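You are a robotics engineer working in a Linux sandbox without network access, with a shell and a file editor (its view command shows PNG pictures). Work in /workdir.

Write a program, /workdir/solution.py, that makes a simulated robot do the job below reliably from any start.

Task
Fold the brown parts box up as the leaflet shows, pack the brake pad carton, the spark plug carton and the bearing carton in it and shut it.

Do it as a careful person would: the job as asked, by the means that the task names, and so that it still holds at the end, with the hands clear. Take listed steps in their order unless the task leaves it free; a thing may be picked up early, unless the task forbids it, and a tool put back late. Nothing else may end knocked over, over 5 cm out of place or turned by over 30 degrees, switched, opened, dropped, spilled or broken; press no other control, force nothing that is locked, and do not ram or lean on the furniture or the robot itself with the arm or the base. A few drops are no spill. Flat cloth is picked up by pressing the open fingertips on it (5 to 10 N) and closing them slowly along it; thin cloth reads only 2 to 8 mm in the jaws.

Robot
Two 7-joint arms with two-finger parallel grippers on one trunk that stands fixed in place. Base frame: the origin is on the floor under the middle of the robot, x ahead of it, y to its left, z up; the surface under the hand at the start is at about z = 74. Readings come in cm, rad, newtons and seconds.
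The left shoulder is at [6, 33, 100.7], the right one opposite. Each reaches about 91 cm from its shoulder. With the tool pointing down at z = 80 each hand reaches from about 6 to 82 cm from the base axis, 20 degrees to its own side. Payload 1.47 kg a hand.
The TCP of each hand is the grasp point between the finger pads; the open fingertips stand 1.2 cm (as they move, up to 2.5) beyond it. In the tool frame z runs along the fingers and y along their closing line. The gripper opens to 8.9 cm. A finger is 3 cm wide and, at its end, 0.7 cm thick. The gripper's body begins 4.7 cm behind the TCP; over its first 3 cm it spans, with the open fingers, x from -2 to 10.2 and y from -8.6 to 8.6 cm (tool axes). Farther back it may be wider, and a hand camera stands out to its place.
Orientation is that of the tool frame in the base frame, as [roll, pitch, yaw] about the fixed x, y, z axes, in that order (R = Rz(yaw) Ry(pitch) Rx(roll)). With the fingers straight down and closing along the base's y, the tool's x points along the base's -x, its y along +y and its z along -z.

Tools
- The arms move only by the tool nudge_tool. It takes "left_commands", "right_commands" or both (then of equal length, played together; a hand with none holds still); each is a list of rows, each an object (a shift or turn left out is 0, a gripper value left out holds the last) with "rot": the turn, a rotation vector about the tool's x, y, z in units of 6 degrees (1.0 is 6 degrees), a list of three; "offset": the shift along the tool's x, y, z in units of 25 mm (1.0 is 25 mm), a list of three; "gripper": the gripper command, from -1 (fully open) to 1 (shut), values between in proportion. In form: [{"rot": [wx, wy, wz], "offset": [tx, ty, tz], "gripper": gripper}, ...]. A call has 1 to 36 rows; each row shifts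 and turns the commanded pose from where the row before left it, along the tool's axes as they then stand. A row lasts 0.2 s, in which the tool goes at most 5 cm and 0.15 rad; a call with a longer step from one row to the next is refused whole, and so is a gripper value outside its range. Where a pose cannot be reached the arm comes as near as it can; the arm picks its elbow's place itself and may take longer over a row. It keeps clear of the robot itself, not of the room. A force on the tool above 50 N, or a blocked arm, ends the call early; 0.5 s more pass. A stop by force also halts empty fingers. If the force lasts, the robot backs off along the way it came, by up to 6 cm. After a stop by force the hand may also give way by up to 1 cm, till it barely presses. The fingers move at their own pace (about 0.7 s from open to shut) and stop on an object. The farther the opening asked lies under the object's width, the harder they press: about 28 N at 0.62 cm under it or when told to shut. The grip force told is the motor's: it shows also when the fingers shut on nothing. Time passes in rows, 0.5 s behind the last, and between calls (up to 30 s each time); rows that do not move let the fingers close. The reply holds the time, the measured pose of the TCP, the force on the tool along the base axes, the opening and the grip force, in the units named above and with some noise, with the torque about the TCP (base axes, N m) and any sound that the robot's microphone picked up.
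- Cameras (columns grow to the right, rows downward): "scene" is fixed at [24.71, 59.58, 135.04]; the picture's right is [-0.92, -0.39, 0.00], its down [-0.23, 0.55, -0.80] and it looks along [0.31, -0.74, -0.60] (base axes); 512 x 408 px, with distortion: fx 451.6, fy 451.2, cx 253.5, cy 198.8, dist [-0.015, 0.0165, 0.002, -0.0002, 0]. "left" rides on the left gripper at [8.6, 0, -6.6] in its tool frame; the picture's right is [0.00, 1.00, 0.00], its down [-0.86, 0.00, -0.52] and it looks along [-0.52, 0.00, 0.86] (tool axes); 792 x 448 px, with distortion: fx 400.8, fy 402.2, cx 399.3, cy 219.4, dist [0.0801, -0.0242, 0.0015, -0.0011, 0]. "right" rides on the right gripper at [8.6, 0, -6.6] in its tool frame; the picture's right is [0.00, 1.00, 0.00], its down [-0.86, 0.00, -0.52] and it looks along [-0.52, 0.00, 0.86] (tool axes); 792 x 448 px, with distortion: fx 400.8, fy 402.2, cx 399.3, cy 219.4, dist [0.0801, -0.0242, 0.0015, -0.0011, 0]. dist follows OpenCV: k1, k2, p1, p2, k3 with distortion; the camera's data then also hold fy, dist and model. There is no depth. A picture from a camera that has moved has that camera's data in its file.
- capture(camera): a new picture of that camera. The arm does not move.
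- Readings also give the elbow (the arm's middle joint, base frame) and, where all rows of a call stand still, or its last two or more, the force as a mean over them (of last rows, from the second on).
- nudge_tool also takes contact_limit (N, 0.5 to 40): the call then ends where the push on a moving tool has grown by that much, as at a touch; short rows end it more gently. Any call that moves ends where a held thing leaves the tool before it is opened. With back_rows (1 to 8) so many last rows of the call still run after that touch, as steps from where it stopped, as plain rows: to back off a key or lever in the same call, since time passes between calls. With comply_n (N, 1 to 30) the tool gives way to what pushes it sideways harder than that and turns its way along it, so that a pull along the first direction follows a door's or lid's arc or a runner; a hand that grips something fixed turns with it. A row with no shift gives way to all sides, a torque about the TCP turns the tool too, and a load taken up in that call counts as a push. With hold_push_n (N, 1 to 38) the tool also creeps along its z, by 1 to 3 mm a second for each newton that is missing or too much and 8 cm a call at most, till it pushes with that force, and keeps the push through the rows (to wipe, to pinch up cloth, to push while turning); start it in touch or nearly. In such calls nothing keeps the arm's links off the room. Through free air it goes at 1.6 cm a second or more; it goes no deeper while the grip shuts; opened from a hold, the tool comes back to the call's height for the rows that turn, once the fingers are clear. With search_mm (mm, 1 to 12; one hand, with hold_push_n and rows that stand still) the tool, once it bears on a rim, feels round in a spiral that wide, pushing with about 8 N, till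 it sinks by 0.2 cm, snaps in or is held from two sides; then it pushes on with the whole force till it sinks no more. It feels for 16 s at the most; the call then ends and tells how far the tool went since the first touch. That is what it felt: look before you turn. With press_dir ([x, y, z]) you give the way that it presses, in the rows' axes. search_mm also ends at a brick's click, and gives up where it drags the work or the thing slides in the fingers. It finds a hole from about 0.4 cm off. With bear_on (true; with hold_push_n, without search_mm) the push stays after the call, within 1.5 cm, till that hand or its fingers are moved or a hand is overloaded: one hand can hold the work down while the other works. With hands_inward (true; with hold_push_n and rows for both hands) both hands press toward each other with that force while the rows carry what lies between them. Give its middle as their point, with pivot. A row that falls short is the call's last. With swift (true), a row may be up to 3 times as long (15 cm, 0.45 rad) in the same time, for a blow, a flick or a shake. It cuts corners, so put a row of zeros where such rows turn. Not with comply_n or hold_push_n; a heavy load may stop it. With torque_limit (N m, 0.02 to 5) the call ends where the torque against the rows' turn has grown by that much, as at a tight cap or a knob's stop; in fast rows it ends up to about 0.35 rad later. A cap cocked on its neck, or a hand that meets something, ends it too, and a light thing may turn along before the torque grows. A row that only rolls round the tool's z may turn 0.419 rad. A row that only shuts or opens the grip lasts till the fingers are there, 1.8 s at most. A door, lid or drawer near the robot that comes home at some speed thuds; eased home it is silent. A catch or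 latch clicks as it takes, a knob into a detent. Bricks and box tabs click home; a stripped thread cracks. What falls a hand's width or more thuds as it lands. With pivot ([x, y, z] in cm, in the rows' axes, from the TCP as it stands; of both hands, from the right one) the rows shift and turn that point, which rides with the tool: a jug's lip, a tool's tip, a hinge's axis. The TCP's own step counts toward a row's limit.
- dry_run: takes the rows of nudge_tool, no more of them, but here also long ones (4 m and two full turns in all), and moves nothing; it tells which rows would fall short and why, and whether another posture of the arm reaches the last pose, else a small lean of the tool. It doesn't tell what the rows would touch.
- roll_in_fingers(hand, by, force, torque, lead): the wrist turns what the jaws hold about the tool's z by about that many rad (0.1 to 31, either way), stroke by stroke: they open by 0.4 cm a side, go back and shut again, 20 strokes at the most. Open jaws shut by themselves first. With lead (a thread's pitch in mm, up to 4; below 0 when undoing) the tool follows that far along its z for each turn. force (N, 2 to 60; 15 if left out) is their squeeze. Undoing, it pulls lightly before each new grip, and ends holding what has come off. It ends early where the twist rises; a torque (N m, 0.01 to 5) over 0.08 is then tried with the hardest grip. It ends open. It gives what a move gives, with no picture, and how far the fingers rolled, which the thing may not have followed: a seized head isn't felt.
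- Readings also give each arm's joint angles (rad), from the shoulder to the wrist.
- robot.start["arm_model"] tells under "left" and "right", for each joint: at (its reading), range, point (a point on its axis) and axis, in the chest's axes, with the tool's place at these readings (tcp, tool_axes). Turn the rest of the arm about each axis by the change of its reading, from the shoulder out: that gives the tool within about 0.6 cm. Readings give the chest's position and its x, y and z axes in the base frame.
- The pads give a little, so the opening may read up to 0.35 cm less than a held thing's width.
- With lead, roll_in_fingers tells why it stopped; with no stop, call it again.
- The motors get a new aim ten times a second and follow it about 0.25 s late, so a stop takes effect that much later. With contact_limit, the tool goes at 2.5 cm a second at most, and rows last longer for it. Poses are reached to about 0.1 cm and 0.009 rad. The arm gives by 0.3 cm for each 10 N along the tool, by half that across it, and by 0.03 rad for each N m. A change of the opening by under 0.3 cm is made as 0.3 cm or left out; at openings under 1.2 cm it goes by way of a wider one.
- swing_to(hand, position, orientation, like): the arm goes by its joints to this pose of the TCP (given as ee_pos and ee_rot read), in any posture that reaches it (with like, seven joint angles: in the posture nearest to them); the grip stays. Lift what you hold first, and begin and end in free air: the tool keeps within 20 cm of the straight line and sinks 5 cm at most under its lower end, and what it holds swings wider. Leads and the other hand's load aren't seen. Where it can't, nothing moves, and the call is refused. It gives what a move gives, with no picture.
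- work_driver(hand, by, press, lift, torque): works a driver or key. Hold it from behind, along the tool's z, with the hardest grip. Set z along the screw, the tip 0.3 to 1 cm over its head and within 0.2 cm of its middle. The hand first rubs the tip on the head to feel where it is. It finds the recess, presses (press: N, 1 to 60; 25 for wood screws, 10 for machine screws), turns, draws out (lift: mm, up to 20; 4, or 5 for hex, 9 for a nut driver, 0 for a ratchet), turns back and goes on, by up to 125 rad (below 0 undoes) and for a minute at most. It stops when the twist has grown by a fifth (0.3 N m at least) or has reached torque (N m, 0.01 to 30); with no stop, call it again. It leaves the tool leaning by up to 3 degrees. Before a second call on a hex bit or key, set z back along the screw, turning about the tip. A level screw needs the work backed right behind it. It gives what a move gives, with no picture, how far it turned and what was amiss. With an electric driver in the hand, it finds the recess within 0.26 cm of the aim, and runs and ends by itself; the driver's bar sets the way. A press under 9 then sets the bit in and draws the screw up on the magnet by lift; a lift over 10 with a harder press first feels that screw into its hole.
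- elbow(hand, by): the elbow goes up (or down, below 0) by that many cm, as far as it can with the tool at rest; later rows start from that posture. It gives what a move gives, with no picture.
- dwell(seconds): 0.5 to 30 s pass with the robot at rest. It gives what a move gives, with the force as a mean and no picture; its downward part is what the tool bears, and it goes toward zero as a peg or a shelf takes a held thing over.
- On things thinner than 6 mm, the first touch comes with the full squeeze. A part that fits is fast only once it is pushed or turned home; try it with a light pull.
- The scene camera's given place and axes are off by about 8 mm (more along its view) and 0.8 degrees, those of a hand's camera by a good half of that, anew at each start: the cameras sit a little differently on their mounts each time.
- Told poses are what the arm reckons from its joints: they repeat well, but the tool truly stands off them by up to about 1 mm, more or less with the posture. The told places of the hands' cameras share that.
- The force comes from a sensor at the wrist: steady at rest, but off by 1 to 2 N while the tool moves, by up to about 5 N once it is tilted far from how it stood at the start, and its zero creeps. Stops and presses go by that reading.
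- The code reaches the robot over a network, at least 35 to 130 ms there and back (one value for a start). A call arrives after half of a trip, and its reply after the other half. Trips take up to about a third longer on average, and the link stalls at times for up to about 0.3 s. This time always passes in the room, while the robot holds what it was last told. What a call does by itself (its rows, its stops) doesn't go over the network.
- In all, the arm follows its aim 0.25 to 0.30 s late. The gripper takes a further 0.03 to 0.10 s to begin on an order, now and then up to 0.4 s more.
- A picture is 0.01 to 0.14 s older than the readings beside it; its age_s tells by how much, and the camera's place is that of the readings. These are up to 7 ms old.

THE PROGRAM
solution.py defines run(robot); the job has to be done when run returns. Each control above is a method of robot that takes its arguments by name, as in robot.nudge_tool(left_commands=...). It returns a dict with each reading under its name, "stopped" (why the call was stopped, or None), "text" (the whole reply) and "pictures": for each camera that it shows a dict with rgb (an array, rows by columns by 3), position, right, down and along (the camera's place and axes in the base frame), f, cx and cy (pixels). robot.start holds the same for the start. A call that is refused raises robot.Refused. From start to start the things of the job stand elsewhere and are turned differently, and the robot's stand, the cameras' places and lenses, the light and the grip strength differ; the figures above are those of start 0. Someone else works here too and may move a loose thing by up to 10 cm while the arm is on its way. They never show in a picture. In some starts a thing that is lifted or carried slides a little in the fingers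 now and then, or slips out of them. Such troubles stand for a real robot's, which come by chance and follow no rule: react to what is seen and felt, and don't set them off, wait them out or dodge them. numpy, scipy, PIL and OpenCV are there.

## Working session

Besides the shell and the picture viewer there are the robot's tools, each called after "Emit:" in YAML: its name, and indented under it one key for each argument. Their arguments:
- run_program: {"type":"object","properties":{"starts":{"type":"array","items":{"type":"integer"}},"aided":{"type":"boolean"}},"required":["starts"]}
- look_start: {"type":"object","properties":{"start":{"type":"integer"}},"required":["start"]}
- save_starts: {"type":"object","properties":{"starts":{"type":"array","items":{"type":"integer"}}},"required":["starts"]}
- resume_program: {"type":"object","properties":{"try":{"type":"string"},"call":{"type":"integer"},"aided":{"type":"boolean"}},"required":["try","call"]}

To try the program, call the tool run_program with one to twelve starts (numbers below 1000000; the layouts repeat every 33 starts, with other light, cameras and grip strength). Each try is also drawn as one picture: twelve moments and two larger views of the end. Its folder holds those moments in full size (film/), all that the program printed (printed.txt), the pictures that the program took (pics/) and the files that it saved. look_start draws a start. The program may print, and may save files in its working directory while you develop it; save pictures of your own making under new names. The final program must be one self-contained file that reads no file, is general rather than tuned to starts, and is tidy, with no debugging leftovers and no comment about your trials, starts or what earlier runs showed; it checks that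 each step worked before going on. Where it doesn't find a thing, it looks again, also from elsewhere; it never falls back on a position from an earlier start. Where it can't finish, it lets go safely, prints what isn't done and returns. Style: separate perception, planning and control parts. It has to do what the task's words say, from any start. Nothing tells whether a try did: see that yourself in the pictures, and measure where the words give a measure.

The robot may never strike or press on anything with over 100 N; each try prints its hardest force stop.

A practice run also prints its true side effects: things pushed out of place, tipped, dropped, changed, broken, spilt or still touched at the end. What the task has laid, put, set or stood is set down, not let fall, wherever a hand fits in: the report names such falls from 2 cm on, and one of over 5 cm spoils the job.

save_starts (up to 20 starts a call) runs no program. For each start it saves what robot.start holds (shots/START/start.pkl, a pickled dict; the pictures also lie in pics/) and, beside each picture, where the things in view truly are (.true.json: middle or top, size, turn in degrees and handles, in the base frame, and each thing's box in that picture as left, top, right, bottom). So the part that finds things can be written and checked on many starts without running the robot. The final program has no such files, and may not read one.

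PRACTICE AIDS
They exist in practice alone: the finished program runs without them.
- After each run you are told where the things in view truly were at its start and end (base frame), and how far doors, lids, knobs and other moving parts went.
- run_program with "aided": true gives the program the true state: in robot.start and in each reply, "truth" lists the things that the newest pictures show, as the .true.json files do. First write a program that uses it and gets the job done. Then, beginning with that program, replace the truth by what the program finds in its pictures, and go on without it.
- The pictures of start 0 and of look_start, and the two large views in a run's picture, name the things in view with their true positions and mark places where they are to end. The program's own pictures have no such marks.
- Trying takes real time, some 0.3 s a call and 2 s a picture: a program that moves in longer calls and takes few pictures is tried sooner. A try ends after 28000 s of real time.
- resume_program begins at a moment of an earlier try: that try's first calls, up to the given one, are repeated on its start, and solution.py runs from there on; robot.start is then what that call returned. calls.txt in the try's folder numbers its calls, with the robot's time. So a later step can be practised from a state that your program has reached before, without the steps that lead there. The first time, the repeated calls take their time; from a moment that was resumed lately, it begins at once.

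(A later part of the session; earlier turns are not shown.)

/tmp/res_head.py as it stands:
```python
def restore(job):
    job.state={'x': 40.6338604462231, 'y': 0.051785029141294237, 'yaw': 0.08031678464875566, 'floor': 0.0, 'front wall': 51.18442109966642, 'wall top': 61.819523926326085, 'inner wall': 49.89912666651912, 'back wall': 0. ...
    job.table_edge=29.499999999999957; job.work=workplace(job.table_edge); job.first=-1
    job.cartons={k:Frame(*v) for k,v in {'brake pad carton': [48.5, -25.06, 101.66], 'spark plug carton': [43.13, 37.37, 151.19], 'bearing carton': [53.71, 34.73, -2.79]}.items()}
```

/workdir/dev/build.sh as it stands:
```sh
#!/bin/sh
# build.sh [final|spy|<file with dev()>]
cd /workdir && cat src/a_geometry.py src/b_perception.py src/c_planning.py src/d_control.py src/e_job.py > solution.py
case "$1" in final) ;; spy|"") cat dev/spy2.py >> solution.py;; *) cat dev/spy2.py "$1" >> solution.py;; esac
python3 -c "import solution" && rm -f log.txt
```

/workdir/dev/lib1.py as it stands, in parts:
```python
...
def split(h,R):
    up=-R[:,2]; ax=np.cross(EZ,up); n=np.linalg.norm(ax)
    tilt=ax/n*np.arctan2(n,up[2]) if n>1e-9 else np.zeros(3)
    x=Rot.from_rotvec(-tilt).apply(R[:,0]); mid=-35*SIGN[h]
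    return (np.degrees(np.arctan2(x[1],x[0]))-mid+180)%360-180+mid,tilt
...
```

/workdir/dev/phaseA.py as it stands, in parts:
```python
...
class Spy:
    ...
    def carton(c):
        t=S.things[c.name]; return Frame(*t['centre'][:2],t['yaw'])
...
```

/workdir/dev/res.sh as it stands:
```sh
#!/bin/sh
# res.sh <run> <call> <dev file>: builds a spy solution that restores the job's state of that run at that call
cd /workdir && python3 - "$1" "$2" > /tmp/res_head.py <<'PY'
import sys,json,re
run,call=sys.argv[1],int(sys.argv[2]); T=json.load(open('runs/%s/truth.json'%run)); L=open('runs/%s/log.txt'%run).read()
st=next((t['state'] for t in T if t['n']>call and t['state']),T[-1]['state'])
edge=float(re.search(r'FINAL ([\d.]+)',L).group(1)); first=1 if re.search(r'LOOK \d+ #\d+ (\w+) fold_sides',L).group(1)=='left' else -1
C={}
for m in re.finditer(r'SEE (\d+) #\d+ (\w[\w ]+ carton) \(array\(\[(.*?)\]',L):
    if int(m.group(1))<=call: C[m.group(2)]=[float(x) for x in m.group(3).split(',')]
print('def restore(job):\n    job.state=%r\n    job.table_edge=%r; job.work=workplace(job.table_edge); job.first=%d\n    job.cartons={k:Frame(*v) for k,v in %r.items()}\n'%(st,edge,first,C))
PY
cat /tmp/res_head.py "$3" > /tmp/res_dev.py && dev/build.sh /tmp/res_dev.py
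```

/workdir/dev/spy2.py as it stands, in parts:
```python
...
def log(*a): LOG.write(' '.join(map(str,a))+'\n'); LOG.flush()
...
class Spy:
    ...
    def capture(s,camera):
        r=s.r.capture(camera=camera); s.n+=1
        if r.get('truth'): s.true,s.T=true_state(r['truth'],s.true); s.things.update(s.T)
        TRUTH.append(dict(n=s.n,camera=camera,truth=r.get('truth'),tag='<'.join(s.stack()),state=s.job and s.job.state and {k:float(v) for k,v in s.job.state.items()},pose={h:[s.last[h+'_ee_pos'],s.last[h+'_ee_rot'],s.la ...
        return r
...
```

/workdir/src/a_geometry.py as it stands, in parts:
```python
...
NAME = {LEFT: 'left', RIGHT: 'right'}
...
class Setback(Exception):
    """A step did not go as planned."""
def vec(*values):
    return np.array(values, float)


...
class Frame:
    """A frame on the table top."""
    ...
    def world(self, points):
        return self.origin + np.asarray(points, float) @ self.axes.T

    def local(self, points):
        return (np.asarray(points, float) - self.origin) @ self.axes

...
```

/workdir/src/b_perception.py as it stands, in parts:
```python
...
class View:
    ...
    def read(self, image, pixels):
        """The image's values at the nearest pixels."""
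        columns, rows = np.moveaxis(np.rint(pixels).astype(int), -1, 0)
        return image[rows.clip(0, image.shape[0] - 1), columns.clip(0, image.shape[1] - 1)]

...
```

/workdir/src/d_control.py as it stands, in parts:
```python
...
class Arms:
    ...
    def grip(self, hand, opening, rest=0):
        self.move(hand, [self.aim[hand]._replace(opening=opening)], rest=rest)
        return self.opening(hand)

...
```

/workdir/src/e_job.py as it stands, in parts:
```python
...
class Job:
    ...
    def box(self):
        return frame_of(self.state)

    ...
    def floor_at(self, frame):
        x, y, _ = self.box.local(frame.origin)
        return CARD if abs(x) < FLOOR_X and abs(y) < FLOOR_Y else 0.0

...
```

```bash
cd /workdir; python3 dev/sum.py 044 | cut -c1-220
```

```text
##### 044_start41
  worst err [0.17 0.18 0.44] min sup 0.55 clicks 2 calls ['247', '642.9']
##### 044_start43
  LOOK 84 #18 left fold_ears [47.6 0.21 0.18] err [-0.23 0.29 0.17] sup 0.70 {Lfront ear: (79, 77), Lback ear: (92, 93)}
  LOOK 106 #22 left lock_front [47.56 0.27 0.2 ] err [-0.23 0.33 0.02] sup 0.62 {}
  LOOK 141 #26 left raise_back [47.89 0.69 1.72] err [-0.12 0.28 0.29] sup 0.68 {}
  LOOK 149 #27 left raise_back [47.75 0.81 1.24] err [-0.25 0.32 0.07] sup 0.60 {floor: (33, 31)}
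  LOOK 165 #28 left fold_wings [47.77 0.76 1.15] err [-0.26 0.33 0.29] sup 0.58 {Lwing: (85, 86)}
  worst err [0.26 0.33 0.58] min sup 0.56 clicks 2 calls ['289', '708.1']
##### 044_start46
  LOOK 99 #19 right raise_front [40.46 -0.53 0.26] err [0.01 -0.26 0.68] sup 0.58 {front wall: (46, 41)}
  LOOK 105 #21 right lock_front [40.32 -0.49 0.24] err [-0.04 -0.28 0.8 ] sup 0.59 {}
   118 317.5 l squeeze_inner_wall<lock<lock_front [-5.66 1.23 3.98] F [0.4 -0.1 0.3] op 3.16 2.8 ['stopped in row 7 (left hand): the held thing left the tool; the commanded pose is now the ']
   270 672.5 r tuck<close<shut [-5.49 -1.48 7.73] F [-1.3 0.4 0.8] op 3.4 2.7 ['stopped in row 15 (right hand): the held thing left the tool; the commanded pose is now th']
  worst err [0.23 0.28 0.8 ] min sup 0.5 clicks 2 calls ['276', '685.8']
##### 044_start48
  worst err [0.08 0.16 0.68] min sup 0.52 clicks 2 calls ['239', '624.3']
##### 044_start49
   205 539.0 l travel<carry<bring [0.65 17.95 8.57] F [0.1 -0.3 -0.5] op 1.6 0.1 ['stopped in row 7 (left hand): the held thing left the tool; the commanded pose is now the ']
  PRINT Setback: it slipped out of the left hand.
   215 552.4 l travel<carry<bring [0.15 17.13 8.53] F [-0.1 -0.2 -0.4] op 1.56 0.0 ['stopped in row 5 (left hand): the held thing left the tool; the commanded pose is now the ']
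  PRINT Setback: it slipped out of the left hand.
  worst err [0.14 0.1  0.27] min sup 0.58 clicks 2 calls ['281', '680.7']
##### 044_start50
  LOOK 126 #29 left lock_front [44.17 0.26 -0.49] err [0.04 0.38 -0.58] sup 0.55 {}
  LOOK 167 #34 left raise_back [44.44 0.31 -0.04] err [-0.01 0.3 -0.33] sup 0.55 {floor: (31, 30)}
  LOOK 183 #35 left fold_wings [44.42 0.31 -0.15] err [-0.03 0.34 -0.35] sup 0.53 {Lwing: (90, 89)}
  LOOK 188 #36 right fold_wings [44.37 -0.16 0.35] err [-0.06 -0.13 0.07] sup 0.49 {}
  LOOK 202 #37 right fold_wings [44.37 -0.14 0.45] err [-0.07 -0.17 0.02] sup 0.49 {Rwing: (88, 88)}
   313 761.8 r tuck<close<shut [-5.41 -1.51 7.88] F [-0.3 0.5 1.7] op 3.4 0.8 ['stopped in row 13 (right hand): the held thing left the tool; the commanded pose is now th']
  worst err [0.19 0.38 0.61] min sup 0.49 clicks 2 calls ['319', '775.8']
##### 044_start51
   106 296.0 l squeeze_inner_wall<lock<lock_front [-5.74 1.05 3.91] F [1. -0.5 0. ] op 3.2 2.7 ['stopped in row 8 (left hand): the held thing left the tool; the commanded pose is now the ']
  LOOK 182 #28 left fold_flap [40.72 0.4 -1.02] err [0. 0.06 -0.42] sup 0.77 {back wall: (35, 36), lid: (1, 0), flap: (64, 0)}
  worst err [0.13 0.13 0.71] min sup 0.54 clicks 2 calls ['262', '646.7']
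##### 044_start52
   200 546.0 r travel<carry<bring [5.96 -30.18 8.46] F [0.1 0.2 -0.1] op 4.16 0.1 ['stopped in row 7 (right hand): the held thing left the tool; the commanded pose is now the']
  PRINT Setback: it slipped out of the right hand.
  worst err [0.18 0.19 0.37] min sup 0.55 clicks 2 calls ['279', '697.7']
```

```bash
cd /workdir; f() { grep -n -B4 -A12 "it slipped" runs/$1/log.txt | cut -d- -f2- | sed 's/  */ /g; s/ q \[[^]]*\]//; s/array//g' | cut -c1-200; }; f 044_start49; echo; f 044_start52 | head -8; echo;  f 039_start44 | head -8
```

```text
 202 535.5 l pick_up<take<bring [ 4.98 26.9 3.56] F [ 0.1 -0.5 -0.2] op 4.79 0.1 
 203 537.1 l grip<pick_up<take [ 4.98 26.9 3.57] F [-0. -0.5 -0.4] op 2.39 19.9 
END 204 #35 spark plug carton [-399. -378. -331. -261. -173. -52. 73. 192. 299.]
 205 539.0 l travel<carry<bring [ 0.65 17.95 8.57] F [ 0.1 -0.3 -0.5] op 1.6 0.1 ['stopped in row 7 (left hand): the held thing left the tool; the commanded pose is now the ']
221:PRINT Setback: it slipped out of the left hand.
 206 540.4 l let_go<let_go<pack_one [ 0.65 17.95 8.55] F [ 0.4 -0.3 -0.3] op 3.12 0.0 
 207 543.0 l shift<let_go<let_go [ 0.63 18. 15.97] F [ 0.1 -0.2 -0.3] op 3.12 0.1 
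 208 545.2 l travel<find<check [ 5.9 26.87 13.89] F [-0.2 -0.3 -0.1] op 8.89 0.0 
SEE 209 #36 spark plug carton (([ 46.65, 22.09, 173.01]), 'm0.05', ([0.15, 0.09, 1.01])) 
LOOK 210 #37 right pack [44.3 0.32 0.62] err [-0.02 0.04 0.05] sup 0.67 {}
 211 547.3 l travel<pick_up<take [ 2.61 21.74 5.84] F [-0. -0.4 -0.1] op 4.75 0.1 
 212 549.3 l pick_up<take<bring [ 2.57 21.82 3.62] F [-0.1 -0.4 -0.3] op 4.75 0.1 
 213 550.9 l grip<pick_up<take [ 2.57 21.82 3.63] F [-0. -0.4 -0.1] op 2.39 20.6 
END 214 #38 spark plug carton [-397. -375. -328. -258. -171. -50. 74. 193. 300.]
 215 552.4 l travel<carry<bring [ 0.15 17.13 8.53] F [-0.1 -0.2 -0.4] op 1.56 0.0 ['stopped in row 5 (left hand): the held thing left the tool; the commanded pose is now the ']
232:PRINT Setback: it slipped out of the left hand.
 216 553.8 l let_go<let_go<pack_one [ 0.14 17.09 8.53] F [-0.1 -0.3 -0.1] op 3.08 0.1 
 217 556.4 l shift<let_go<let_go [ 0.18 17.1 16.02] F [-0.1 -0.4 -0.2] op 3.08 0.1 
 218 558.4 l travel<find<check [ 3.63 21.69 14.03] F [-0.1 -0.3 0. ] op 8.89 0.1 
SEE 219 #39 spark plug carton (([46.21, 20.73, 0.25]), 'm0.10', ([0.41, 0.03, 2.25])) 
LOOK 220 #40 right pack [44.3 0.33 0.6 ] err [-0.02 0.06 0.05] sup 0.68 {}
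 221 560.3 l travel<pick_up<take [ 2.08 20.39 5.76] F [ 0.1 -0.3 -0.2] op 4.86 0.0 
 222 562.3 l pick_up<take<bring [ 2.13 20.38 3.68] F [ 0.1 -0.4 -0.2] op 4.86 0.0 
 223 563.9 l grip<pick_up<take [ 2.12 20.39 3.69] F [-0. -0.7 0.3] op 2.39 21.1 
END 224 #41 spark plug carton [-400. -380. -333. -263. -175. -55. 70. 190. 297.]
 225 565.6 l travel<carry<bring [ 0.26 17.03 8.55] F [ 0.2 -0.4 -0.7] op 2.39 20.8 
LOOK 226 #42 right pack [44.3 0.33 0.6 ] err [-0.03 0.06 0.08] sup 0.67 {}
 227 567.5 l travel<carry<bring [0.24 1.35 8.59] F [-0. -0.4 -0.9] op 2.39 20.9 

 197 542.0 r pick_up<take<bring [ 10.58 -40.87 3.51] F [-0. 0.3 -0.3] op 7.56 0.0 
 198 544.0 r grip<pick_up<take [ 10.57 -40.86 3.53] F [ 0.2 0. -0.1] op 5.21 25.5 
END 199 #32 brake pad carton [-347. -332. -293. -235. -160. -26. 112. 243. 358.]
 200 546.0 r travel<carry<bring [ 5.96 -30.18 8.46] F [ 0.1 0.2 -0.1] op 4.16 0.1 ['stopped in row 7 (right hand): the held thing left the tool; the commanded pose is now the']
215:PRINT Setback: it slipped out of the right hand.
 201 547.4 r let_go<let_go<pack_one [ 5.95 -30.13 8.5 ] F [ 0.3 0.1 -0.1] op 5.64 0.0 
 202 550.1 r shift<let_go<let_go [ 5.97 -30.11 15.97] F [ 0.1 0.2 -0.4] op 5.64 0.1 
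 203 552.8 r travel<find<check [ 11.54 -40.79 13.98] F [ 0.5 0.4 -0.3] op 8.84 0.0 

 13 46.5 r grip<pick_up<take [ 6.1 -22.19 3.52] F [ 0.3 0. -0.2] op 5.24 27.4 
END 14 #5 brake pad carton [-323. -315. -281. -228. -155. -24. 109. 235. 346.]
 15 48.1 r travel<carry<move_aside [ 6.8 -24.88 6.81] F [-0. 0.1 0. ] op 5.16 1.1 
 16 48.7 r set_down<put_down<move_aside [ 6.79 -24.88 6.71] F [-0.2 0.2 0.1] op 4.36 0.1 ['stopped in row 1 (right hand): the held thing left the tool; the commanded pose is now the']
23:PRINT Setback: it slipped out of the right hand.
 17 50.1 r let_go<let_go<park [ 6.8 -24.89 6.71] F [-0. -0.1 -0.1] op 5.88 0.0 
 18 53.1 r shift<let_go<let_go [ 6.76 -24.93 15.93] F [ 0. -0.1 -0.6] op 5.88 0.0 
 19 55.3 r travel<find<park [ 7.62 -24.49 13.96] F [-0.1 0.2 -0.3] op 8.88 0.0 
```

```bash
cd /workdir; sed -n '/== pack/,$p' runs/044_start41/log.txt | sed 's/  */ /g; s/ q \[[^]]*\]//; s/array//g' | cut -c1-130
```

```text
== pack the cartons 696
 166 486.3 r travel<find<pack_one [ 12.43 -25.66 13.89] F [-0.3 0.4 -0.3] op 8.89 0.2 
SEE 167 #25 brake pad carton (([ 55.05, -26.05, 97.52]), 'm0.03', ([-0.05, -0.05, -0.48])) 
 168 490.1 r travel<pick_up<take [ 11.51 -25.66 5.75] F [-0.2 0.4 -0.4] op 7.6 0.1 
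 169 492.1 r pick_up<take<bring [ 11.54 -25.67 3.6 ] F [-0.3 0.6 -0.3] op 7.6 0.0 
 170 493.8 r grip<pick_up<take [ 11.53 -25.67 3.61] F [-0.5 0.5 -0.1] op 5.19 18.6 
END 171 #26 brake pad carton [-346. -332. -294. -237. -163. -31. 104. 231. 343.]
 172 497.5 r travel<carry<bring [ 0.22 -17.13 8.5 ] F [-0.2 0.5 -2. ] op 5.19 18.8 
END 173 #27 brake pad carton [-345. -331. -294. -236. -162. -31. 104. 231. 343.]
LOOK 174 #28 left pack [44.35 -0.07 -1.5 ] err [ 0.06 0.08 -0.26] sup 0.72 {}
 175 499.7 r travel<carry<bring [ 0.09 -4.19 8.41] F [-0.2 0.5 -2. ] op 5.19 18.8 
 176 502.0 r set_down<bring<pack_one [ 0.23 -4.25 4.58] F [-0.2 0.6 -1.9] op 5.19 18.6 
 177 503.6 r set_down<bring<pack_one [ 0.22 -4.28 3.97] F [-0.1 0.5 -2. ] op 5.19 19.0 ['stopped in row 5 (right hand): the force 
 178 505.1 r grip<set_down<bring [ 0.22 -4.27 3.97] F [-0.1 0.6 -0.4] op 5.85 0.1 
 179 506.5 r shift<set_down<bring [ 0.25 -4.28 9.96] F [-0. 0.5 -0.4] op 5.85 0.2 
 180 508.8 r travel<find<check [ 1.22 -4.25 13.9 ] F [-0.3 0.5 -0.4] op 8.85 0.0 
SEE 181 #29 brake pad carton (([ 44.08, -4.34, 178.18]), 'm0.05', ([-0.42, -0.04, 0.18])) 
SEE 181 #29 brake pad carton (([44.26, -4.35, -1.75]), 'm0.03', ([-0.24, -0.05, 0.25])) 
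LOOK 182 #30 left pack [44.38 -0.05 -1.44] err [ 0.05 0.09 -0.05] sup 0.69 {}
 183 513.0 r travel<stand_by<find [ 4. -13.96 22.08] F [-0.2 0.4 -0.4] op 8.85 0.0 
 184 516.8 l travel<find<pack_one [ 3.24 22.03 14.05] F [ 0.8 -0.1 0.4] op 8.89 0.0 
SEE 185 #31 spark plug carton (([ 47.77, 21.89, 186.02]), 'm0.41', ([0.57, 0.09, 0.02])) 
 186 520.2 l travel<find<pack_one [ 3.39 22.75 13.91] F [0.7 0.3 0.6] op 8.89 0.0 
SEE 187 #32 spark plug carton (([47.21, 22.1 , 10.35]), 'm0.06', ([0.01, 0.3 , 4.35])) 
 188 523.0 l travel<pick_up<take [ 2.26 22.23 5.77] F [ 0.4 -0.2 0.9] op 4.8 0.2 
 189 525.1 l pick_up<take<bring [ 2.32 22.21 3.54] F [ 0.5 -0.1 0.7] op 4.8 0.1 
 190 526.8 l grip<pick_up<take [ 2.32 22.2 3.56] F [ 0.4 -0.2 1. ] op 2.42 17.6 
END 191 #33 spark plug carton [-377. -358. -314. -248. -164. -48. 70. 185. 286.]
 192 528.8 l travel<carry<bring [ 0.23 16.97 8.58] F [0.3 0.3 0.3] op 2.42 18.2 
END 193 #34 spark plug carton [-377. -358. -313. -248. -164. -48. 70. 185. 286.]
LOOK 194 #35 right pack [44.23 -0.08 -1.62] err [-0.09 0.06 -0.3 ] sup 0.68 {}
 195 531.0 l travel<carry<bring [0.17 1.4 8.52] F [-0. 0.3 -0.2] op 2.42 17.2 
 196 533.2 l set_down<bring<pack_one [0.13 1.41 4.66] F [0.8 0.2 0.2] op 2.42 17.5 
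 197 534.9 l set_down<bring<pack_one [0.15 1.39 3.86] F [ 0.9 -0.1 0.5] op 2.42 17.6 ['stopped in row 5 (left hand): the force on 
 198 536.3 l grip<set_down<bring [0.14 1.39 3.86] F [ 0.5 -0.1 0.3] op 3.12 0.1 
 199 537.7 l shift<set_down<bring [0.06 1.37 9.83] F [ 0.4 -0.1 0.2] op 3.12 0.1 
 200 540.0 l travel<find<check [ 1.21 1.44 14.02] F [0.5 0.2 0.3] op 8.89 0.0 
SEE 201 #36 spark plug carton (([44.96, 1.14, 1.45]), 'm0.51', ([ 0.66, -0.06, 2.45])) 
SEE 201 #36 spark plug carton (([45.06, 1.14, 1.36]), 'm0.55', ([ 0.76, -0.06, 2.36])) 
 202 543.4 l travel<find<check [ 1.43 2.11 13.95] F [ 0.3 -0.3 0.8] op 8.89 0.1 
SEE 203 #37 spark plug carton (([ 44.16, 1.21, 179.18]), 'm0.06', ([-0.14, 0.01, 0.18])) 
SEE 203 #37 spark plug carton (([ 44.31, 1.35, 179.77]), 'm0.08', ([0.01, 0.15, 0.77])) 
LOOK 204 #38 right pack [44.22 -0.08 -1.65] err [-0.1 0.07 -0.42] sup 0.68 {}
 205 547.1 l travel<find<pack_one [13.26 25.81 14.05] F [0.6 0. 0.4] op 8.89 0.0 
SEE 206 #39 bearing carton (([57.2 , 25.59, 94.34]), 'm0.05', ([ 0. , 0.19, -0.66])) 
 207 551.3 l travel<pick_up<take [12.2 26.08 5.25] F [0.6 0.1 0.1] op 7.22 0.1 
 208 553.3 l pick_up<take<bring [12.23 25.98 2.98] F [0.6 0.2 0.8] op 7.22 0.0 
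 209 555.0 l grip<pick_up<take [12.23 25.98 3. ] F [0.8 0. 0.5] op 4.8 18.5 
END 210 #40 bearing carton [-380. -381. -356. -307. -235. -106. 30. 165. 289.]
 211 557.3 l travel<carry<bring [ 0.22 16.99 7.97] F [ 0.4 -0.3 -0.6] op 4.8 18.8 
END 212 #41 bearing carton [-380. -382. -357. -308. -235. -106. 30. 165. 288.]
LOOK 213 #42 right pack [44.24 -0.09 -1.55] err [-0.08 0.06 -0.32] sup 0.68 {}
 214 559.3 l travel<carry<bring [0.17 5.37 7.97] F [ 0.4 -0.2 -0.9] op 4.8 18.4 
 215 561.6 l set_down<bring<pack_one [0.19 5.52 3.97] F [ 0.5 0. -0.5] op 4.8 18.8 
 216 563.2 l set_down<bring<pack_one [0.13 5.47 3.31] F [ 0.8 -0.1 1. ] op 4.8 18.5 ['stopped in row 5 (left hand): the force on t
 217 564.4 l grip<set_down<bring [0.13 5.47 3.31] F [0.6 0.1 0.3] op 5.54 0.1 
 218 565.9 l shift<set_down<bring [0.13 5.49 9.35] F [ 0.4 -0.4 0.3] op 5.54 0.2 
 219 570.3 l travel<find<check [ 1.16 5.51 14.02] F [ 0.7 -0.1 0.3] op 8.89 0.1 
SEE 220 #43 bearing carton (([44.35, 5.41, 88.2 ]), 'm0.05', ([-0.15, 0.11, 0.2 ])) 
SEE 220 #43 bearing carton (([44.48, 5.41, -1.81]), 'm0.08', ([-0.02, 0.11, 0.19])) 
LOOK 221 #44 right pack [44.22 -0.08 -1.61] err [-0.1 0.07 -0.38] sup 0.68 {}
 222 574.6 l travel<stand_by<find [ 4.02 13.94 21.94] F [0.3 0. 0.6] op 8.89 0.0 
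 223 578.4 r travel<find<pack_one [ 1.16 -4.28 13.97] F [-0.2 0.5 -0.4] op 8.85 0.0 
SEE 224 #45 brake pad carton (([44.12, -4.44, -1.57]), 'm0.05', ([-0.38, -0.04, 0.43])) 
SEE 224 #45 brake pad carton (([44.29, -4.44, -1.44]), 'm0.03', ([-0.21, -0.04, 0.56])) 
 225 582.5 r travel<stand_by<find [ 4.05 -14. 22.05] F [-0.4 0.6 -0.8] op 8.85 0.1 
 226 586.3 l travel<find<pack_one [ 1.05 1.44 13.94] F [ 0.6 -0.2 0.3] op 8.89 0.1 
SEE 227 #46 spark plug carton (([ 44.9 , 1.15, 182.27]), 'm0.52', ([ 0.6 , -0.05, 3.27])) 
SEE 227 #46 spark plug carton (([45. , 1.15, 2.17]), 'm0.56', ([ 0.7 , -0.05, 3.17])) 
 228 589.8 l travel<find<pack_one [ 1.37 2.04 14.01] F [0.5 0.1 0.3] op 8.89 0.0 
SEE 229 #47 spark plug carton (([ 44.13, 1.23, 179.54]), 'm0.05', ([-0.17, 0.03, 0.54])) 
SEE 229 #47 spark plug carton (([ 44.28, 1.38, 180.17]), 'm0.06', ([-0.02, 0.18, 1.17])) 
 230 593.2 l travel<find<pack_one [ 1.14 5.58 13.99] F [0.7 0.1 0.8] op 8.89 0.1 
SEE 231 #48 bearing carton (([ 44.34, 5.42, 178.23]), 'm0.05', ([-0.16, 0.12, 0.23])) 
SEE 231 #48 bearing carton (([44.47, 5.42, 88.33]), 'm0.07', ([-0.03, 0.12, 0.33])) 
== shut the lid 811
 232 597.3 l travel<stand_by<close [ 3.96 14.02 21.95] F [0.4 0. 0. ] op 8.89 0.0 
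LOOK 233 #49 right shut [44.23 -0.06 -1.58] err [-0.06 0.1 -0.21] sup 0.68 {}
 234 600.1 r travel<swing_over<close [18.63 -1.55 9.06] F [-0.2 0.4 -0.8] op 8.85 0.1 
 235 608.0 r swing_over<close<shut [-1.26 -1.59 16.31] F [ 1.1 1. -0.3] op 8.89 0.8 
 236 611.4 r swing_over<close<shut [-6.87 -1.59 9.59] F [0.7 0. 0.4] op 8.89 0.6 
LOOK 237 #50 left shut [43.89 -0.05 -1.67] err [ 2.42 -0.04 -0.16] sup 0.69 {lid: (67, 66)}
 238 616.6 l travel<back_up<close [9.82 1. 3.35] F [0.5 0.1 0. ] op 0.0 18.4 
 239 618.4 l back_up<close<shut [8.77 1.01 3.44] F [ 2.9 -0.6 1.1] op 0.0 19.6 
 240 620.9 r tuck<close<shut [-5.46 -1.61 9.89] F [-0. 0.3 0.1] op 5.38 0.1 
 241 626.7 r tuck<close<shut [-5.5 -1.51 8.98] F [-2.5 -0.1 -0.3] op 3.47 1.3 
 242 630.3 r tuck<close<shut [-5.43 -1.56 7.82] F [-0.1 -0.2 -0.1] op 3.43 0.8 
 243 633.2 r tuck<close<shut [-5. -1.54 7.2 ] F [-0.2 1. 0.3] op 4.45 0.0 
 244 634.8 r shift<tuck<close [-4.95 -1.57 10.24] F [-0.1 0.7 -0.5] op 4.45 0.0 
 245 637.2 r travel<stand_by<close [ 3.99 -14.15 21.88] F [-0.1 0.3 -0.8] op 8.89 0.1 
 246 638.1 l shift<close<shut [10.24 0.99 3.34] F [0.4 0.1 0. ] op 0.0 18.7 
 247 642.9 l travel<look<check [ 3.97 13.96 22.03] F [ 0.3 -0.1 0. ] op 8.89 0.1 
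LOOK 248 #51 left shut [43.67 0.04 -1.38] err [0.03 0.09 0.01] sup 0.77 {back wall: (87, 87), lid: (94, 93), flap: (87, 63)}
FINAL 34.599999999999945 {x: np.float64(43.6), y: np.float64(-0.0), yaw: np.float64(-1.4), floor: 0.0, front wall: 89.4, wall top:
```

```bash
cd /workdir; cat > dev/drop.py <<'EOF'
DROPS={'brake pad carton':-8.3,'spark plug carton':9.8,'bearing carton':8.6}
def dev(job,S):
    restore(job); G=globals(); real=carry
    def wrapped(arms,hand,carton,frame,azimuth,lift):
        if carton.name in DROPS and job.floor_at(frame):
            y=DROPS.pop(carton.name)
            real(arms,hand,carton,Frame(*job.box.world(vec(0.2,y,0))[:2],job.box.yaw),azimuth,lift)
            arms.grip(hand,carton.width+2,rest=4); arms.grip(hand,carton.width-0.8); S.capture(NAME[-hand]); t=S.things.get(carton.name)
            log('DROPPED',carton.name,t and (job.box.local(t['centre']),t['yaw'],t['tilt']))
            raise Setback('injected drop')
        real(arms,hand,carton,frame,azimuth,lift)
    G['carry']=wrapped
    return [('pack',job.pack)]
EOF
dev/res.sh 044_start41 165 dev/drop.py
```

```text
(no output)
```

Emit:
resume_program:
  try: "044_start41"
  call: 165
  aided: true

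```text
start 41: the program ran to its end; ended at 768 s after 158 calls; force stops 0; side effects: none; picture: runs/045_start41/film.png
truly, at the start (base frame, cm): brown parts box middle [56.1, 3.0, 74.1], turned -81.0 degrees; brake pad carton middle [55.1, -26.0, 75.3], turned 98.0 degrees; brown parts box inside top [56.2, 3.0, 74.3], turned -81.0 degrees; spark plug carton middle [47.2, 21.8, 75.2], turned -174.0 degrees; bearing carton middle [57.2, 25.4, 75.0], turned -85.0 degrees; brown parts box right front ear middle [48.3, -9.6, 74.1], turned to -0.0 degrees (shut 90.0, open 0.0); brown parts box left front ear middle [45.0, 12.8, 74.1], turned to -0.0 degrees (shut 90.0, open 0.0); brown parts box right side middle [57.7, -8.2, 74.1], turned to 0.0 degrees (shut 90.0, open 0.0); brown parts box inner wall middle [42.0, 0.9, 74.1], turned to 0.0 degrees (shut 90.0, open 0.0); brown parts box wall top middle [44.4, 1.2, 74.1], turned to -0.0 degrees (shut 90.0, open 0.0); brown parts box left side middle [54.4, 14.2, 74.1], turned to 0.0 degrees (shut 90.0, open 0.0); brown parts box front wall middle [46.8, 1.6, 74.1], turned to -0.0 degrees (shut 90.0, open 0.0); brown parts box left back ear middle [63.5, 15.5, 74.1], turned to 0.0 degrees (shut 90.0, open 0.0); brown parts box right back ear middle [66.9, -6.8, 74.1], turned to 0.0 degrees (shut 90.0, open 0.0); brown parts box back wall middle [65.3, 4.4, 74.1], turned to -0.0 degrees (shut 90.0, open 0.0)
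truly, at the end (base frame, cm): brown parts box middle [43.8, 4.0, 74.1], turned -91.0 degrees; brake pad carton middle [44.1, -0.2, 75.6], turned 179.0 degrees; brown parts box inside top [43.9, 4.0, 74.3], turned -91.0 degrees; spark plug carton middle [44.2, 14.5, 75.2], turned 179.0 degrees; bearing carton middle [57.2, 25.4, 75.0], turned -85.0 degrees; brown parts box left side middle [44.0, 13.2, 76.3], turned to 88.7 degrees (shut 90.0, open 0.0); brown parts box left back ear middle [50.7, 10.6, 76.3], turned to 92.0 degrees (shut 90.0, open 0.0); brown parts box left front ear middle [37.1, 10.6, 76.4], turned to 89.5 degrees (shut 90.0, open 0.0); brown parts box wall top middle [36.9, 4.2, 78.5], turned to 81.4 degrees (shut 90.0, open 0.0); brown parts box left lid wing middle [59.7, 12.3, 81.6], turned to 88.5 degrees (shut 90.0, open 0.0); brown parts box right lid wing middle [59.2, -5.1, 81.6], turned to 89.6 degrees (shut 90.0, open 0.0); brown parts box inner wall middle [37.3, 4.2, 76.4], turned to 97.5 degrees (shut 90.0, open 0.0); brown parts box front wall middle [36.6, 4.2, 76.3], turned to 89.4 degrees (shut 90.0, open 0.0); brown parts box right back ear middle [50.3, -2.9, 76.3], turned to 91.7 degrees (shut 90.0, open 0.0); brown parts box lid middle [60.1, 3.6, 80.1], turned to -0.3 degrees (shut 90.0, open 0.0); brown parts box right side middle [43.5, -5.2, 76.3], turned to 89.5 degrees (shut 90.0, open 0.0)
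truly, parts that move: brown parts box right front ear turns from 90 (shut) to 0 (open) degrees: -0 at the start, -56.8 to 149.1 on the way, 89.5 at the end; brown parts box left front ear turns from 90 (shut) to 0 (open) degrees: -0 at the start, -49.2 to 149.5 on the way, 89.5 at the end; brown parts box right side turns from 90 (shut) to 0 (open) degrees: 0 at the start, 0 to 155.1 on the way, 89.5 at the end; brown parts box inner wall turns from 90 (shut) to 0 (open) degrees: 0 at the start, 0 to 108.2 on the way, 97.5 at the end; brown parts box wall top turns from 90 (shut) to 0 (open) degrees: -0 at the start, -0 to 98.5 on the way, 81.4 at the end; brown parts box left side turns from 90 (shut) to 0 (open) degrees: 0 at the start, 0 to 152.8 on the way, 88.7 at the end; brown parts box front wall turns from 90 (shut) to 0 (open) degrees: -0 at the start, -0 to 90.6 on the way, 89.4 at the end; brown parts box left back ear turns from 90 (shut) to 0 (open) degrees: 0 at the start, -49.2 to 172.1 on the way, 92 at the end
Setback: injected drop.
Setback: injected drop.
SETBACK pack it did not work in 6 attempts
```

```bash
cd /workdir; cat runs/045_start41/log.txt | grep -v "travel<find\|stand_by\|let_go" | sed 's/  */ /g; s/ q \[[^]]*\]//; s/array//g' | cut -c1-150 | head -75
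```

```text
== pack 0
SEE 2 #0 brake pad carton (([ 55.04, -26.03, 97.47]), 'm0.03', ([-0.06, -0.03, -0.53])) 
 3 490.1 r travel<pick_up<take [ 11.49 -25.66 5.8 ] F [-0.2 0.5 -0.4] op 7.6 0.1 
 4 492.1 r pick_up<take<bring [ 11.44 -25.72 3.5 ] F [-0.3 0.6 -0.2] op 7.6 0.1 
 5 493.8 r grip<pick_up<take [ 11.46 -25.64 3.53] F [-0.1 0.6 0.3] op 5.19 18.9 
END 6 #1 brake pad carton [-345. -330. -293. -235. -162. -30. 104. 232. 344.]
 7 497.5 r travel<carry<bring [ 0.18 -17.05 8.43] F [-0.2 0.5 -2.1] op 5.19 18.6 
END 8 #2 brake pad carton [-344. -330. -293. -235. -162. -30. 105. 232. 344.]
LOOK 9 #3 left pack [44.35 -0.05 -1.5 ] err [ 0.07 0.1 -0.27] sup 0.72 {}
 10 499.7 r travel<carry<bring [ 0.11 -8.26 8.46] F [-0.3 0.6 -2. ] op 5.19 18.9 
 11 501.6 r grip<bring<pack_one [ 0.1 -8.27 8.46] F [-0.2 0.6 -0.4] op 7.18 0.0 
 12 502.6 r grip<bring<pack_one [ 0.1 -8.27 8.46] F [-0.3 0.6 -0.3] op 4.37 0.0 
DROPPED brake pad carton (([ 0.13, -3.05, 1.6 ]), 179.0, 180)
PRINT Setback: injected drop.
SEE 17 #5 brake pad carton (([44.18, -2.62, -0.3 ]), 'm0.08', ([-0.22, 0.48, 0.7 ])) 180
SEE 17 #5 brake pad carton (([ 44.3 , -2.88, 179.76]), 'm0.04', ([-0.1 , 0.22, 0.76])) 180
LOOK 18 #6 left pack [44.36 -0.03 -1.42] err [ 0.07 0.12 -0.19] sup 0.71 {}
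 19 511.6 r travel<pick_up<take [ 0.01 -2.88 5.99] F [-0.2 0.4 -0.3] op 7.64 0.0 
 20 513.7 r pick_up<take<bring [-0.03 -2.8 3.83] F [-0.2 0.5 -0.4] op 7.64 0.0 
 21 515.3 r grip<pick_up<take [-0.03 -2.82 3.84] F [-0.3 0.3 -0.2] op 5.23 20.6 
END 22 #7 brake pad carton [-344. -328. -290. -233. -158. -28. 107. 234. 347.]
LOOK 23 #8 left pack [44.35 0.19 -1.1 ] err [0.08 0.14 0.17] sup 0.68 {}
 24 517.3 r travel<carry<bring [ 0.14 -4.27 8.52] F [-0. 0.6 -2.1] op 5.23 20.3 
 25 519.6 r set_down<bring<pack_one [ 0.23 -4.31 4.53] F [-0.3 0.6 -2. ] op 5.19 19.8 
 26 521.2 r set_down<bring<pack_one [ 0.25 -4.23 3.85] F [-0.1 0.4 -2. ] op 5.19 19.8 ['stopped in row 5 (right hand): the force on the tool changed b
 27 522.6 r grip<set_down<bring [ 0.26 -4.23 3.83] F [-0.1 0.5 -0.4] op 5.85 0.0 
 28 524.2 r shift<set_down<bring [ 0.15 -4.19 9.81] F [-0.2 0.7 -0.5] op 5.85 0.0 
SEE 30 #9 brake pad carton (([44.31, -4.07, -1.66]), 'm0.04', ([-0.29, 0.03, -0.66])) 180
SEE 30 #9 brake pad carton (([44.49, -4.07, -1.61]), 'm0.03', ([-0.11, 0.03, -0.61])) 180
LOOK 31 #10 left pack [44.36 0.21 -1.14] err [0.08 0.16 0.11] sup 0.70 {}
SEE 34 #11 spark plug carton (([47.67, 21.87, 6.37]), 'm0.35', ([0.47, 0.07, 0.37])) 
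SEE 36 #12 spark plug carton (([ 46.83, 22.28, 195.65]), 'm0.31', ([-0.37, 0.48, 9.65])) 
SEE 38 #13 spark plug carton (([47.47, 22.32, -1.87]), 'm0.27', ([ 0.27, 0.52, -7.87])) 
SEE 40 #14 spark plug carton (([47.26, 21.92, 6.19]), 'm0.06', ([0.06, 0.12, 0.19])) 
 41 549.8 l travel<pick_up<take [ 2.46 21.71 5.76] F [0.5 0.6 0.3] op 4.84 0.1 
 42 551.8 l pick_up<take<bring [ 2.47 21.82 3.63] F [0.5 0.3 0.4] op 4.84 0.0 
 43 553.9 l grip<pick_up<take [ 2.47 21.82 3.64] F [0.6 0.4 0.5] op 2.42 17.2 
END 44 #15 spark plug carton [-378. -358. -313. -247. -162. -47. 72. 187. 288.]
 45 555.8 l travel<carry<bring [ 0.14 17.01 8.59] F [0.6 0.3 0. ] op 2.42 17.1 
END 46 #16 spark plug carton [-378. -357. -312. -246. -162. -46. 72. 187. 289.]
LOOK 47 #17 right pack [44.23 0.15 -1.59] err [-0.06 0.09 -0.36] sup 0.67 {}
 48 557.6 l travel<carry<bring [0.22 9.79 8.47] F [ 0.8 0.1 -0.1] op 2.42 17.3 
 49 559.6 l grip<bring<pack_one [0.22 9.8 8.47] F [0.9 0.2 0.2] op 4.45 0.1 
 50 560.9 l grip<bring<pack_one [0.22 9.8 8.47] F [0.8 0.1 0.2] op 1.64 0.0 
DROPPED spark plug carton (([ 0.08, 10.46, 1.2 ]), 179.0, 90)
PRINT Setback: injected drop.
SEE 55 #19 spark plug carton (([44.77, 10.82, -0.75]), 'm0.07', ([0.17, 0.22, 0.25])) 90
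LOOK 56 #20 right pack [44.23 0.11 -1.52] err [-0.05 0.06 -0.28] sup 0.68 {}
 57 569.4 l travel<pick_up<take [ 0.24 10.7 5.69] F [0.8 0. 0.6] op 4.8 0.1 
 58 571.4 l pick_up<take<bring [ 0.26 10.75 3.6 ] F [ 0.8 -0.4 0.7] op 4.8 0.0 
 59 577.5 l grip<pick_up<take [ 0.26 10.75 3.65] F [0.8 0.2 1.8] op 2.69 24.7 
END 60 #21 spark plug carton [-373. -354. -311. -246. -163. -50. 68. 181. 282.]
 61 579.4 l travel<carry<bring [ 0.18 16.95 8.51] F [ 0.5 0. -2.7] op 2.69 24.3 
END 62 #22 spark plug carton [-373. -354. -310. -246. -163. -49. 68. 181. 282.]
LOOK 63 right pack LOST {x: 41, y: 7, yaw: -6, floor: 34, front wall: 89, wall top: 81, inner wall: 98, flap: 63, Lside: 88, Lfront ear: 90, Lback ear
LOOK 63 right pack LOST {x: 41, y: 7, yaw: -6, floor: 34, front wall: 89, wall top: 81, inner wall: 98, flap: 63, Lside: 88, Lfront ear: 90, Lback ear
 64 585.2 r travel<look<bring [ -0.94 -16.98 27.05] F [-0.4 0.5 -0.5] op 8.85 0.1 
LOOK 65 #24 right pack [44.79 9.95 -1.1 ] err [2.91 3.15 2.23] sup 0.41 {floor: (0, 34), back wall: (36, 0)}
 66 590.5 l travel<carry<bring [0.25 1.43 8.61] F [ 0.6 0.1 -2. ] op 2.69 24.4 
 67 592.8 l set_down<bring<pack_one [0.11 1.43 4.65] F [ 0.7 -0.1 -2.1] op 2.69 25.2 
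 68 594.6 l set_down<bring<pack_one [0.16 1.39 3.73] F [ 0.6 -0.1 -0.3] op 2.69 24.2 
 69 596.0 l grip<set_down<bring [0.16 1.38 3.74] F [ 0.5 -0.4 0.3] op 3.08 0.1 
 70 597.5 l shift<set_down<bring [0.12 1.38 9.8 ] F [ 0.3 -0.1 0.1] op 3.08 0.1 
SEE 73 #25 spark plug carton (([45.25, 11.82, -5.19]), 'm0.27', ([ 0.35, 0.42, -4.19])) 90
SEE 73 #25 spark plug carton (([ 45.35, 11.82, 174.85]), 'm0.30', ([ 0.45, 0.42, -4.15])) 90
SEE 75 #26 spark plug carton (([45.03, 11.59, -1.28]), 'm0.07', ([ 0.13, 0.19, -0.28])) 90
SEE 75 #26 spark plug carton (([45.15, 11.73, -0.73]), 'm0.11', ([0.25, 0.33, 0.27])) 90
LOOK 76 #27 right pack [44.42 0.86 -1.23] err [-0.1 -0. -0.15] sup 0.60 {}
 77 610.1 l travel<pick_up<take [ 0.41 10.91 5.75] F [ 0.5 -0.3 0. ] op 4.8 0.0 
 78 612.2 l pick_up<take<bring [ 0.5 10.83 3.63] F [0.6 0. 0.4] op 4.8 0.1 
 79 618.2 l grip<pick_up<take [ 0.51 10.86 3.67] F [0.4 0.5 0.2] op 2.69 24.5 
END 80 #28 spark plug carton [-377. -359. -316. -251. -169. -55. 63. 177. 280.]
 81 620.2 l travel<carry<bring [ 0.14 17.06 8.48] F [ 0.4 -0.1 -2.6] op 2.69 24.6 
 82 621.8 r travel<look<bring [ 3.99 -14.09 21.98] F [-0.3 0.4 -0.7] op 8.85 0.1 
LOOK 83 #29 right pack [44.68 10.77 -0.87] err [2.84 3.19 2.25] sup 0.43 {floor: (0, 34), back wall: (36, 0)}
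```

```bash
cd /workdir; cat dev/mock.py; ls shots | tr '\n' ' '; echo; cat runs/0{39,40,44}*/log.txt | grep -E "grip<(pick_up|pinch_side|grip_tray)" | sed 's/  */ /g' | sed -E 's/.*grip<([a-z_]+).* op ([0-9.]+) .*/\1 \2/' | sort | uniq -c | awk '{printf "%s:%s(%s) ", $2,$3,$1}'; echo; cat runs/0{39,40,44}*/log.txt | grep -E " bend_flap<" | sed 's/  */ /g' | sed -E 's/.* op ([0-9.]+) .*/\1/' | sort | uniq -c | awk '{printf "%s(%s) ", $2,$1}'
```

```text
# kinematic smoke test of solution.py with stubbed perception; flaky=probability of a forced stop
import sys,os,pickle,random,numpy as np
os.makedirs('/tmp/mock',exist_ok=True); os.chdir('/tmp/mock')
G={'__name__':'solution'}; exec(compile(open('/workdir/solution.py').read(),'solution.py','exec'),G)
from scipy.spatial.transform import Rotation as R
k=int(sys.argv[1]); flaky=float(sys.argv[2]) if len(sys.argv)>2 else 0; random.seed(int(sys.argv[3]) if len(sys.argv)>3 else 0)
import json
T=json.load(open('/workdir/shots/%d/pics/000_scene.true.json'%k)); T={t['name']:t for t in (T['things'] if isinstance(T,dict) else T)}
class Robot:
    class Refused(Exception): pass
    def __init__(s): s.start=pickle.load(open('/workdir/shots/%d/start.pkl'%k,'rb')); s.r=dict(s.start); s.r.pop('truth',None); s.n=0
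    def capture(s,camera): return {'pictures':{camera:s.start['pictures'][camera]}}
    def nudge_tool(s,**kw):
        h='left' if 'left_commands' in kw else 'right'; r=s.r=dict(s.r); s.n+=1
        p=np.array(r[h+'_ee_pos']); A=R.from_euler('xyz',r[h+'_ee_rot']).as_matrix(); rows=kw[h+'_commands']; assert 0<len(rows)<=36
        json.dumps(kw)
        for row in rows:
            assert np.linalg.norm(row['offset'])<=2 and np.linalg.norm(row['rot'])<=1.43
            p=p+A@np.array(row['offset'])*2.5; A=A@R.from_rotvec(np.radians(row['rot'])*6).as_matrix()
            if 'gripper' in row: r[h+'_opening']=(1-row['gripper'])/2*8.89
        r[h+'_ee_pos']=list(p); r[h+'_ee_rot']=list(R.from_matrix(A).as_euler('xyz')); r['stopped']=None; r['text']=''
        r[h+'_joint angles']=[0]*6+[np.radians(G['wrap'](np.degrees(np.arctan2(A[1,0],A[0,0])))*(1 if h=='left' else -1))]
        f=sys._getframe(); names=[]
        while f: names.append(f.f_code.co_name); f=f.f_back
        if 'prise' in names: r[h+'_ft_force']=[0,(0 if 'travel' in names else 20)*(1 if h=='left' else -1),0]
        if 'fold_ear' in names: r[h+'_opening']=1.0
        if 'set_down' in names: s.moved=True
        if random.random()<flaky and 'look' not in names and 'find' not in names and 'let_go' not in names and 'check' not in names and 'survey' not in names: r['stopped']='force'
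        return r
robot=Robot(); Frame=G['Frame']; b=T['brown parts box']
TYP={'side':79,'front ear':77,'back ear':93,'front wall':41,'floor':30,'wing':89,'back wall':30,'flap':62,'lid':17}
def track(views,state,loose=()):
    s=dict(state)
    for g in loose:
        if g[0] in (G['LOCKED'],G['SHUT'],G['ROLLED']): s.update(g[0] if random.random()>flaky*10 else g[-1]); continue
        for n in g[0]:
            v=TYP[n.replace('left ','').replace('right ','')]
            if 'ear' in n and max(x[n] for x in g)<30: v=-30
            s[n]=v if random.random()>flaky*5 else v/2
    return s
def sight(views,state,c,edge,floor=0.):
    f=sys._getframe()
    while 'self' not in f.f_locals: f=f.f_back
    t=T.get(c.name,{'centre':[50,30],'yaw':0}); return G['Sighting'](f.f_locals['self'].cartons.get(c.name) or Frame(*t['centre'][:2],t['yaw']),0.05)
G.update(track_box=track,sight_carton=sight,check_pinch=lambda *a:None,support=lambda *a:0.7,calibrate=lambda v,s:s,find_table_edge=lambda *a:34.5,expected_end=lambda *a:np.zeros(9),held_end=lambda *a:np.zeros(9),
  find_blank=lambda v:{'x':b['centre'][0],'y':b['centre'][1],'yaw':G['wrap'](b['yaw']+90),**dict.fromkeys([*G['PANELS'],*G['MOUNT'][1],*G['MOUNT'][-1]],0.)})
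G['run'](robot); print('calls',robot.n)
0 1 10 11 12 13 14 15 16 17 18 19 2 3 4 5 6 7 8 9 
grip_tray:0.26(1) grip_tray:0.27(13) grip_tray:0.28(4) grip_tray:0.29(2) grip_tray:0.3(3) grip_tray:0.31(4) grip_tray:0.32(5) grip_tray:0.33(8) pick_up:2.39(10) pick_up:2.4(8) pick_up:2.41(11) pick_up:2.42(2) pick_up:4.79(10) pick_up:4.8(9) pick_up:4.81(9) pick_up:5.19(2) pick_up:5.2(8) pick_up:5.21(10) pick_up:5.22(3) pick_up:5.24(4) pinch_side:0.26(4) pinch_side:0.27(27) pinch_side:0.28(9) pinch_side:0.29(6) pinch_side:0.3(6) pinch_side:0.31(2) pinch_side:0.32(4) pinch_side:0.33(4) 
0.26(3) 0.27(19) 0.28(8) 0.29(2) 0.3(4) 0.31(4) 0.32(8) 0.33(8) 0.36(1) 8.83(1) 8.84(1) 8.87(3) 8.88(14) 8.89(4) 
```

```bash
cd /workdir; python3 - <<'EOF'
import glob,re
# how many close looks each find needed, and its best misfit
from collections import Counter
C=Counter()
for d in sorted(glob.glob('runs/039*')+glob.glob('runs/040*')+glob.glob('runs/044*')):
    L=open(d+'/log.txt').read().split('\n'); cur=[];name=None
    def flush():
        if cur:
            ms=list(dict(cur).values()); C[(name[:5],len(ms),min(ms)<0.12)]+=1
            if min(ms)>=0.12: print(d,name,ms)
    prev=''
    for l in L:
        m=re.match(r"SEE (\d+) #\d+ (.+? carton) .*'m([\d.]+)'",l)
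        if m and 'find' in prev:
            if name!=m.group(2): flush(); cur=[]
            name=m.group(2); cur.append((m.group(1),float(m.group(3))))
        elif l.startswith(' '):
            prev=l
            if 'find' not in l: flush(); cur=[]
        elif l.startswith('LOOK'): flush(); cur=[]
    flush()
print(sorted(C.items()))
EOF
```

```text
runs/039_start9 brake pad carton [0.12]
runs/044_start50 bearing carton [0.12]
runs/044_start50 bearing carton [0.12, 0.49, 0.16, 0.12]
[(('beari', 1, False), 1), (('beari', 1, True), 73), (('beari', 4, False), 1), (('brake', 1, False), 1), (('brake', 1, True), 66), (('brake', 2, True), 6), (('spark', 1, True), 48), (('spark', 2, True), 9), (('spark', 3, True), 17), (('spark', 4, True), 5)]
```

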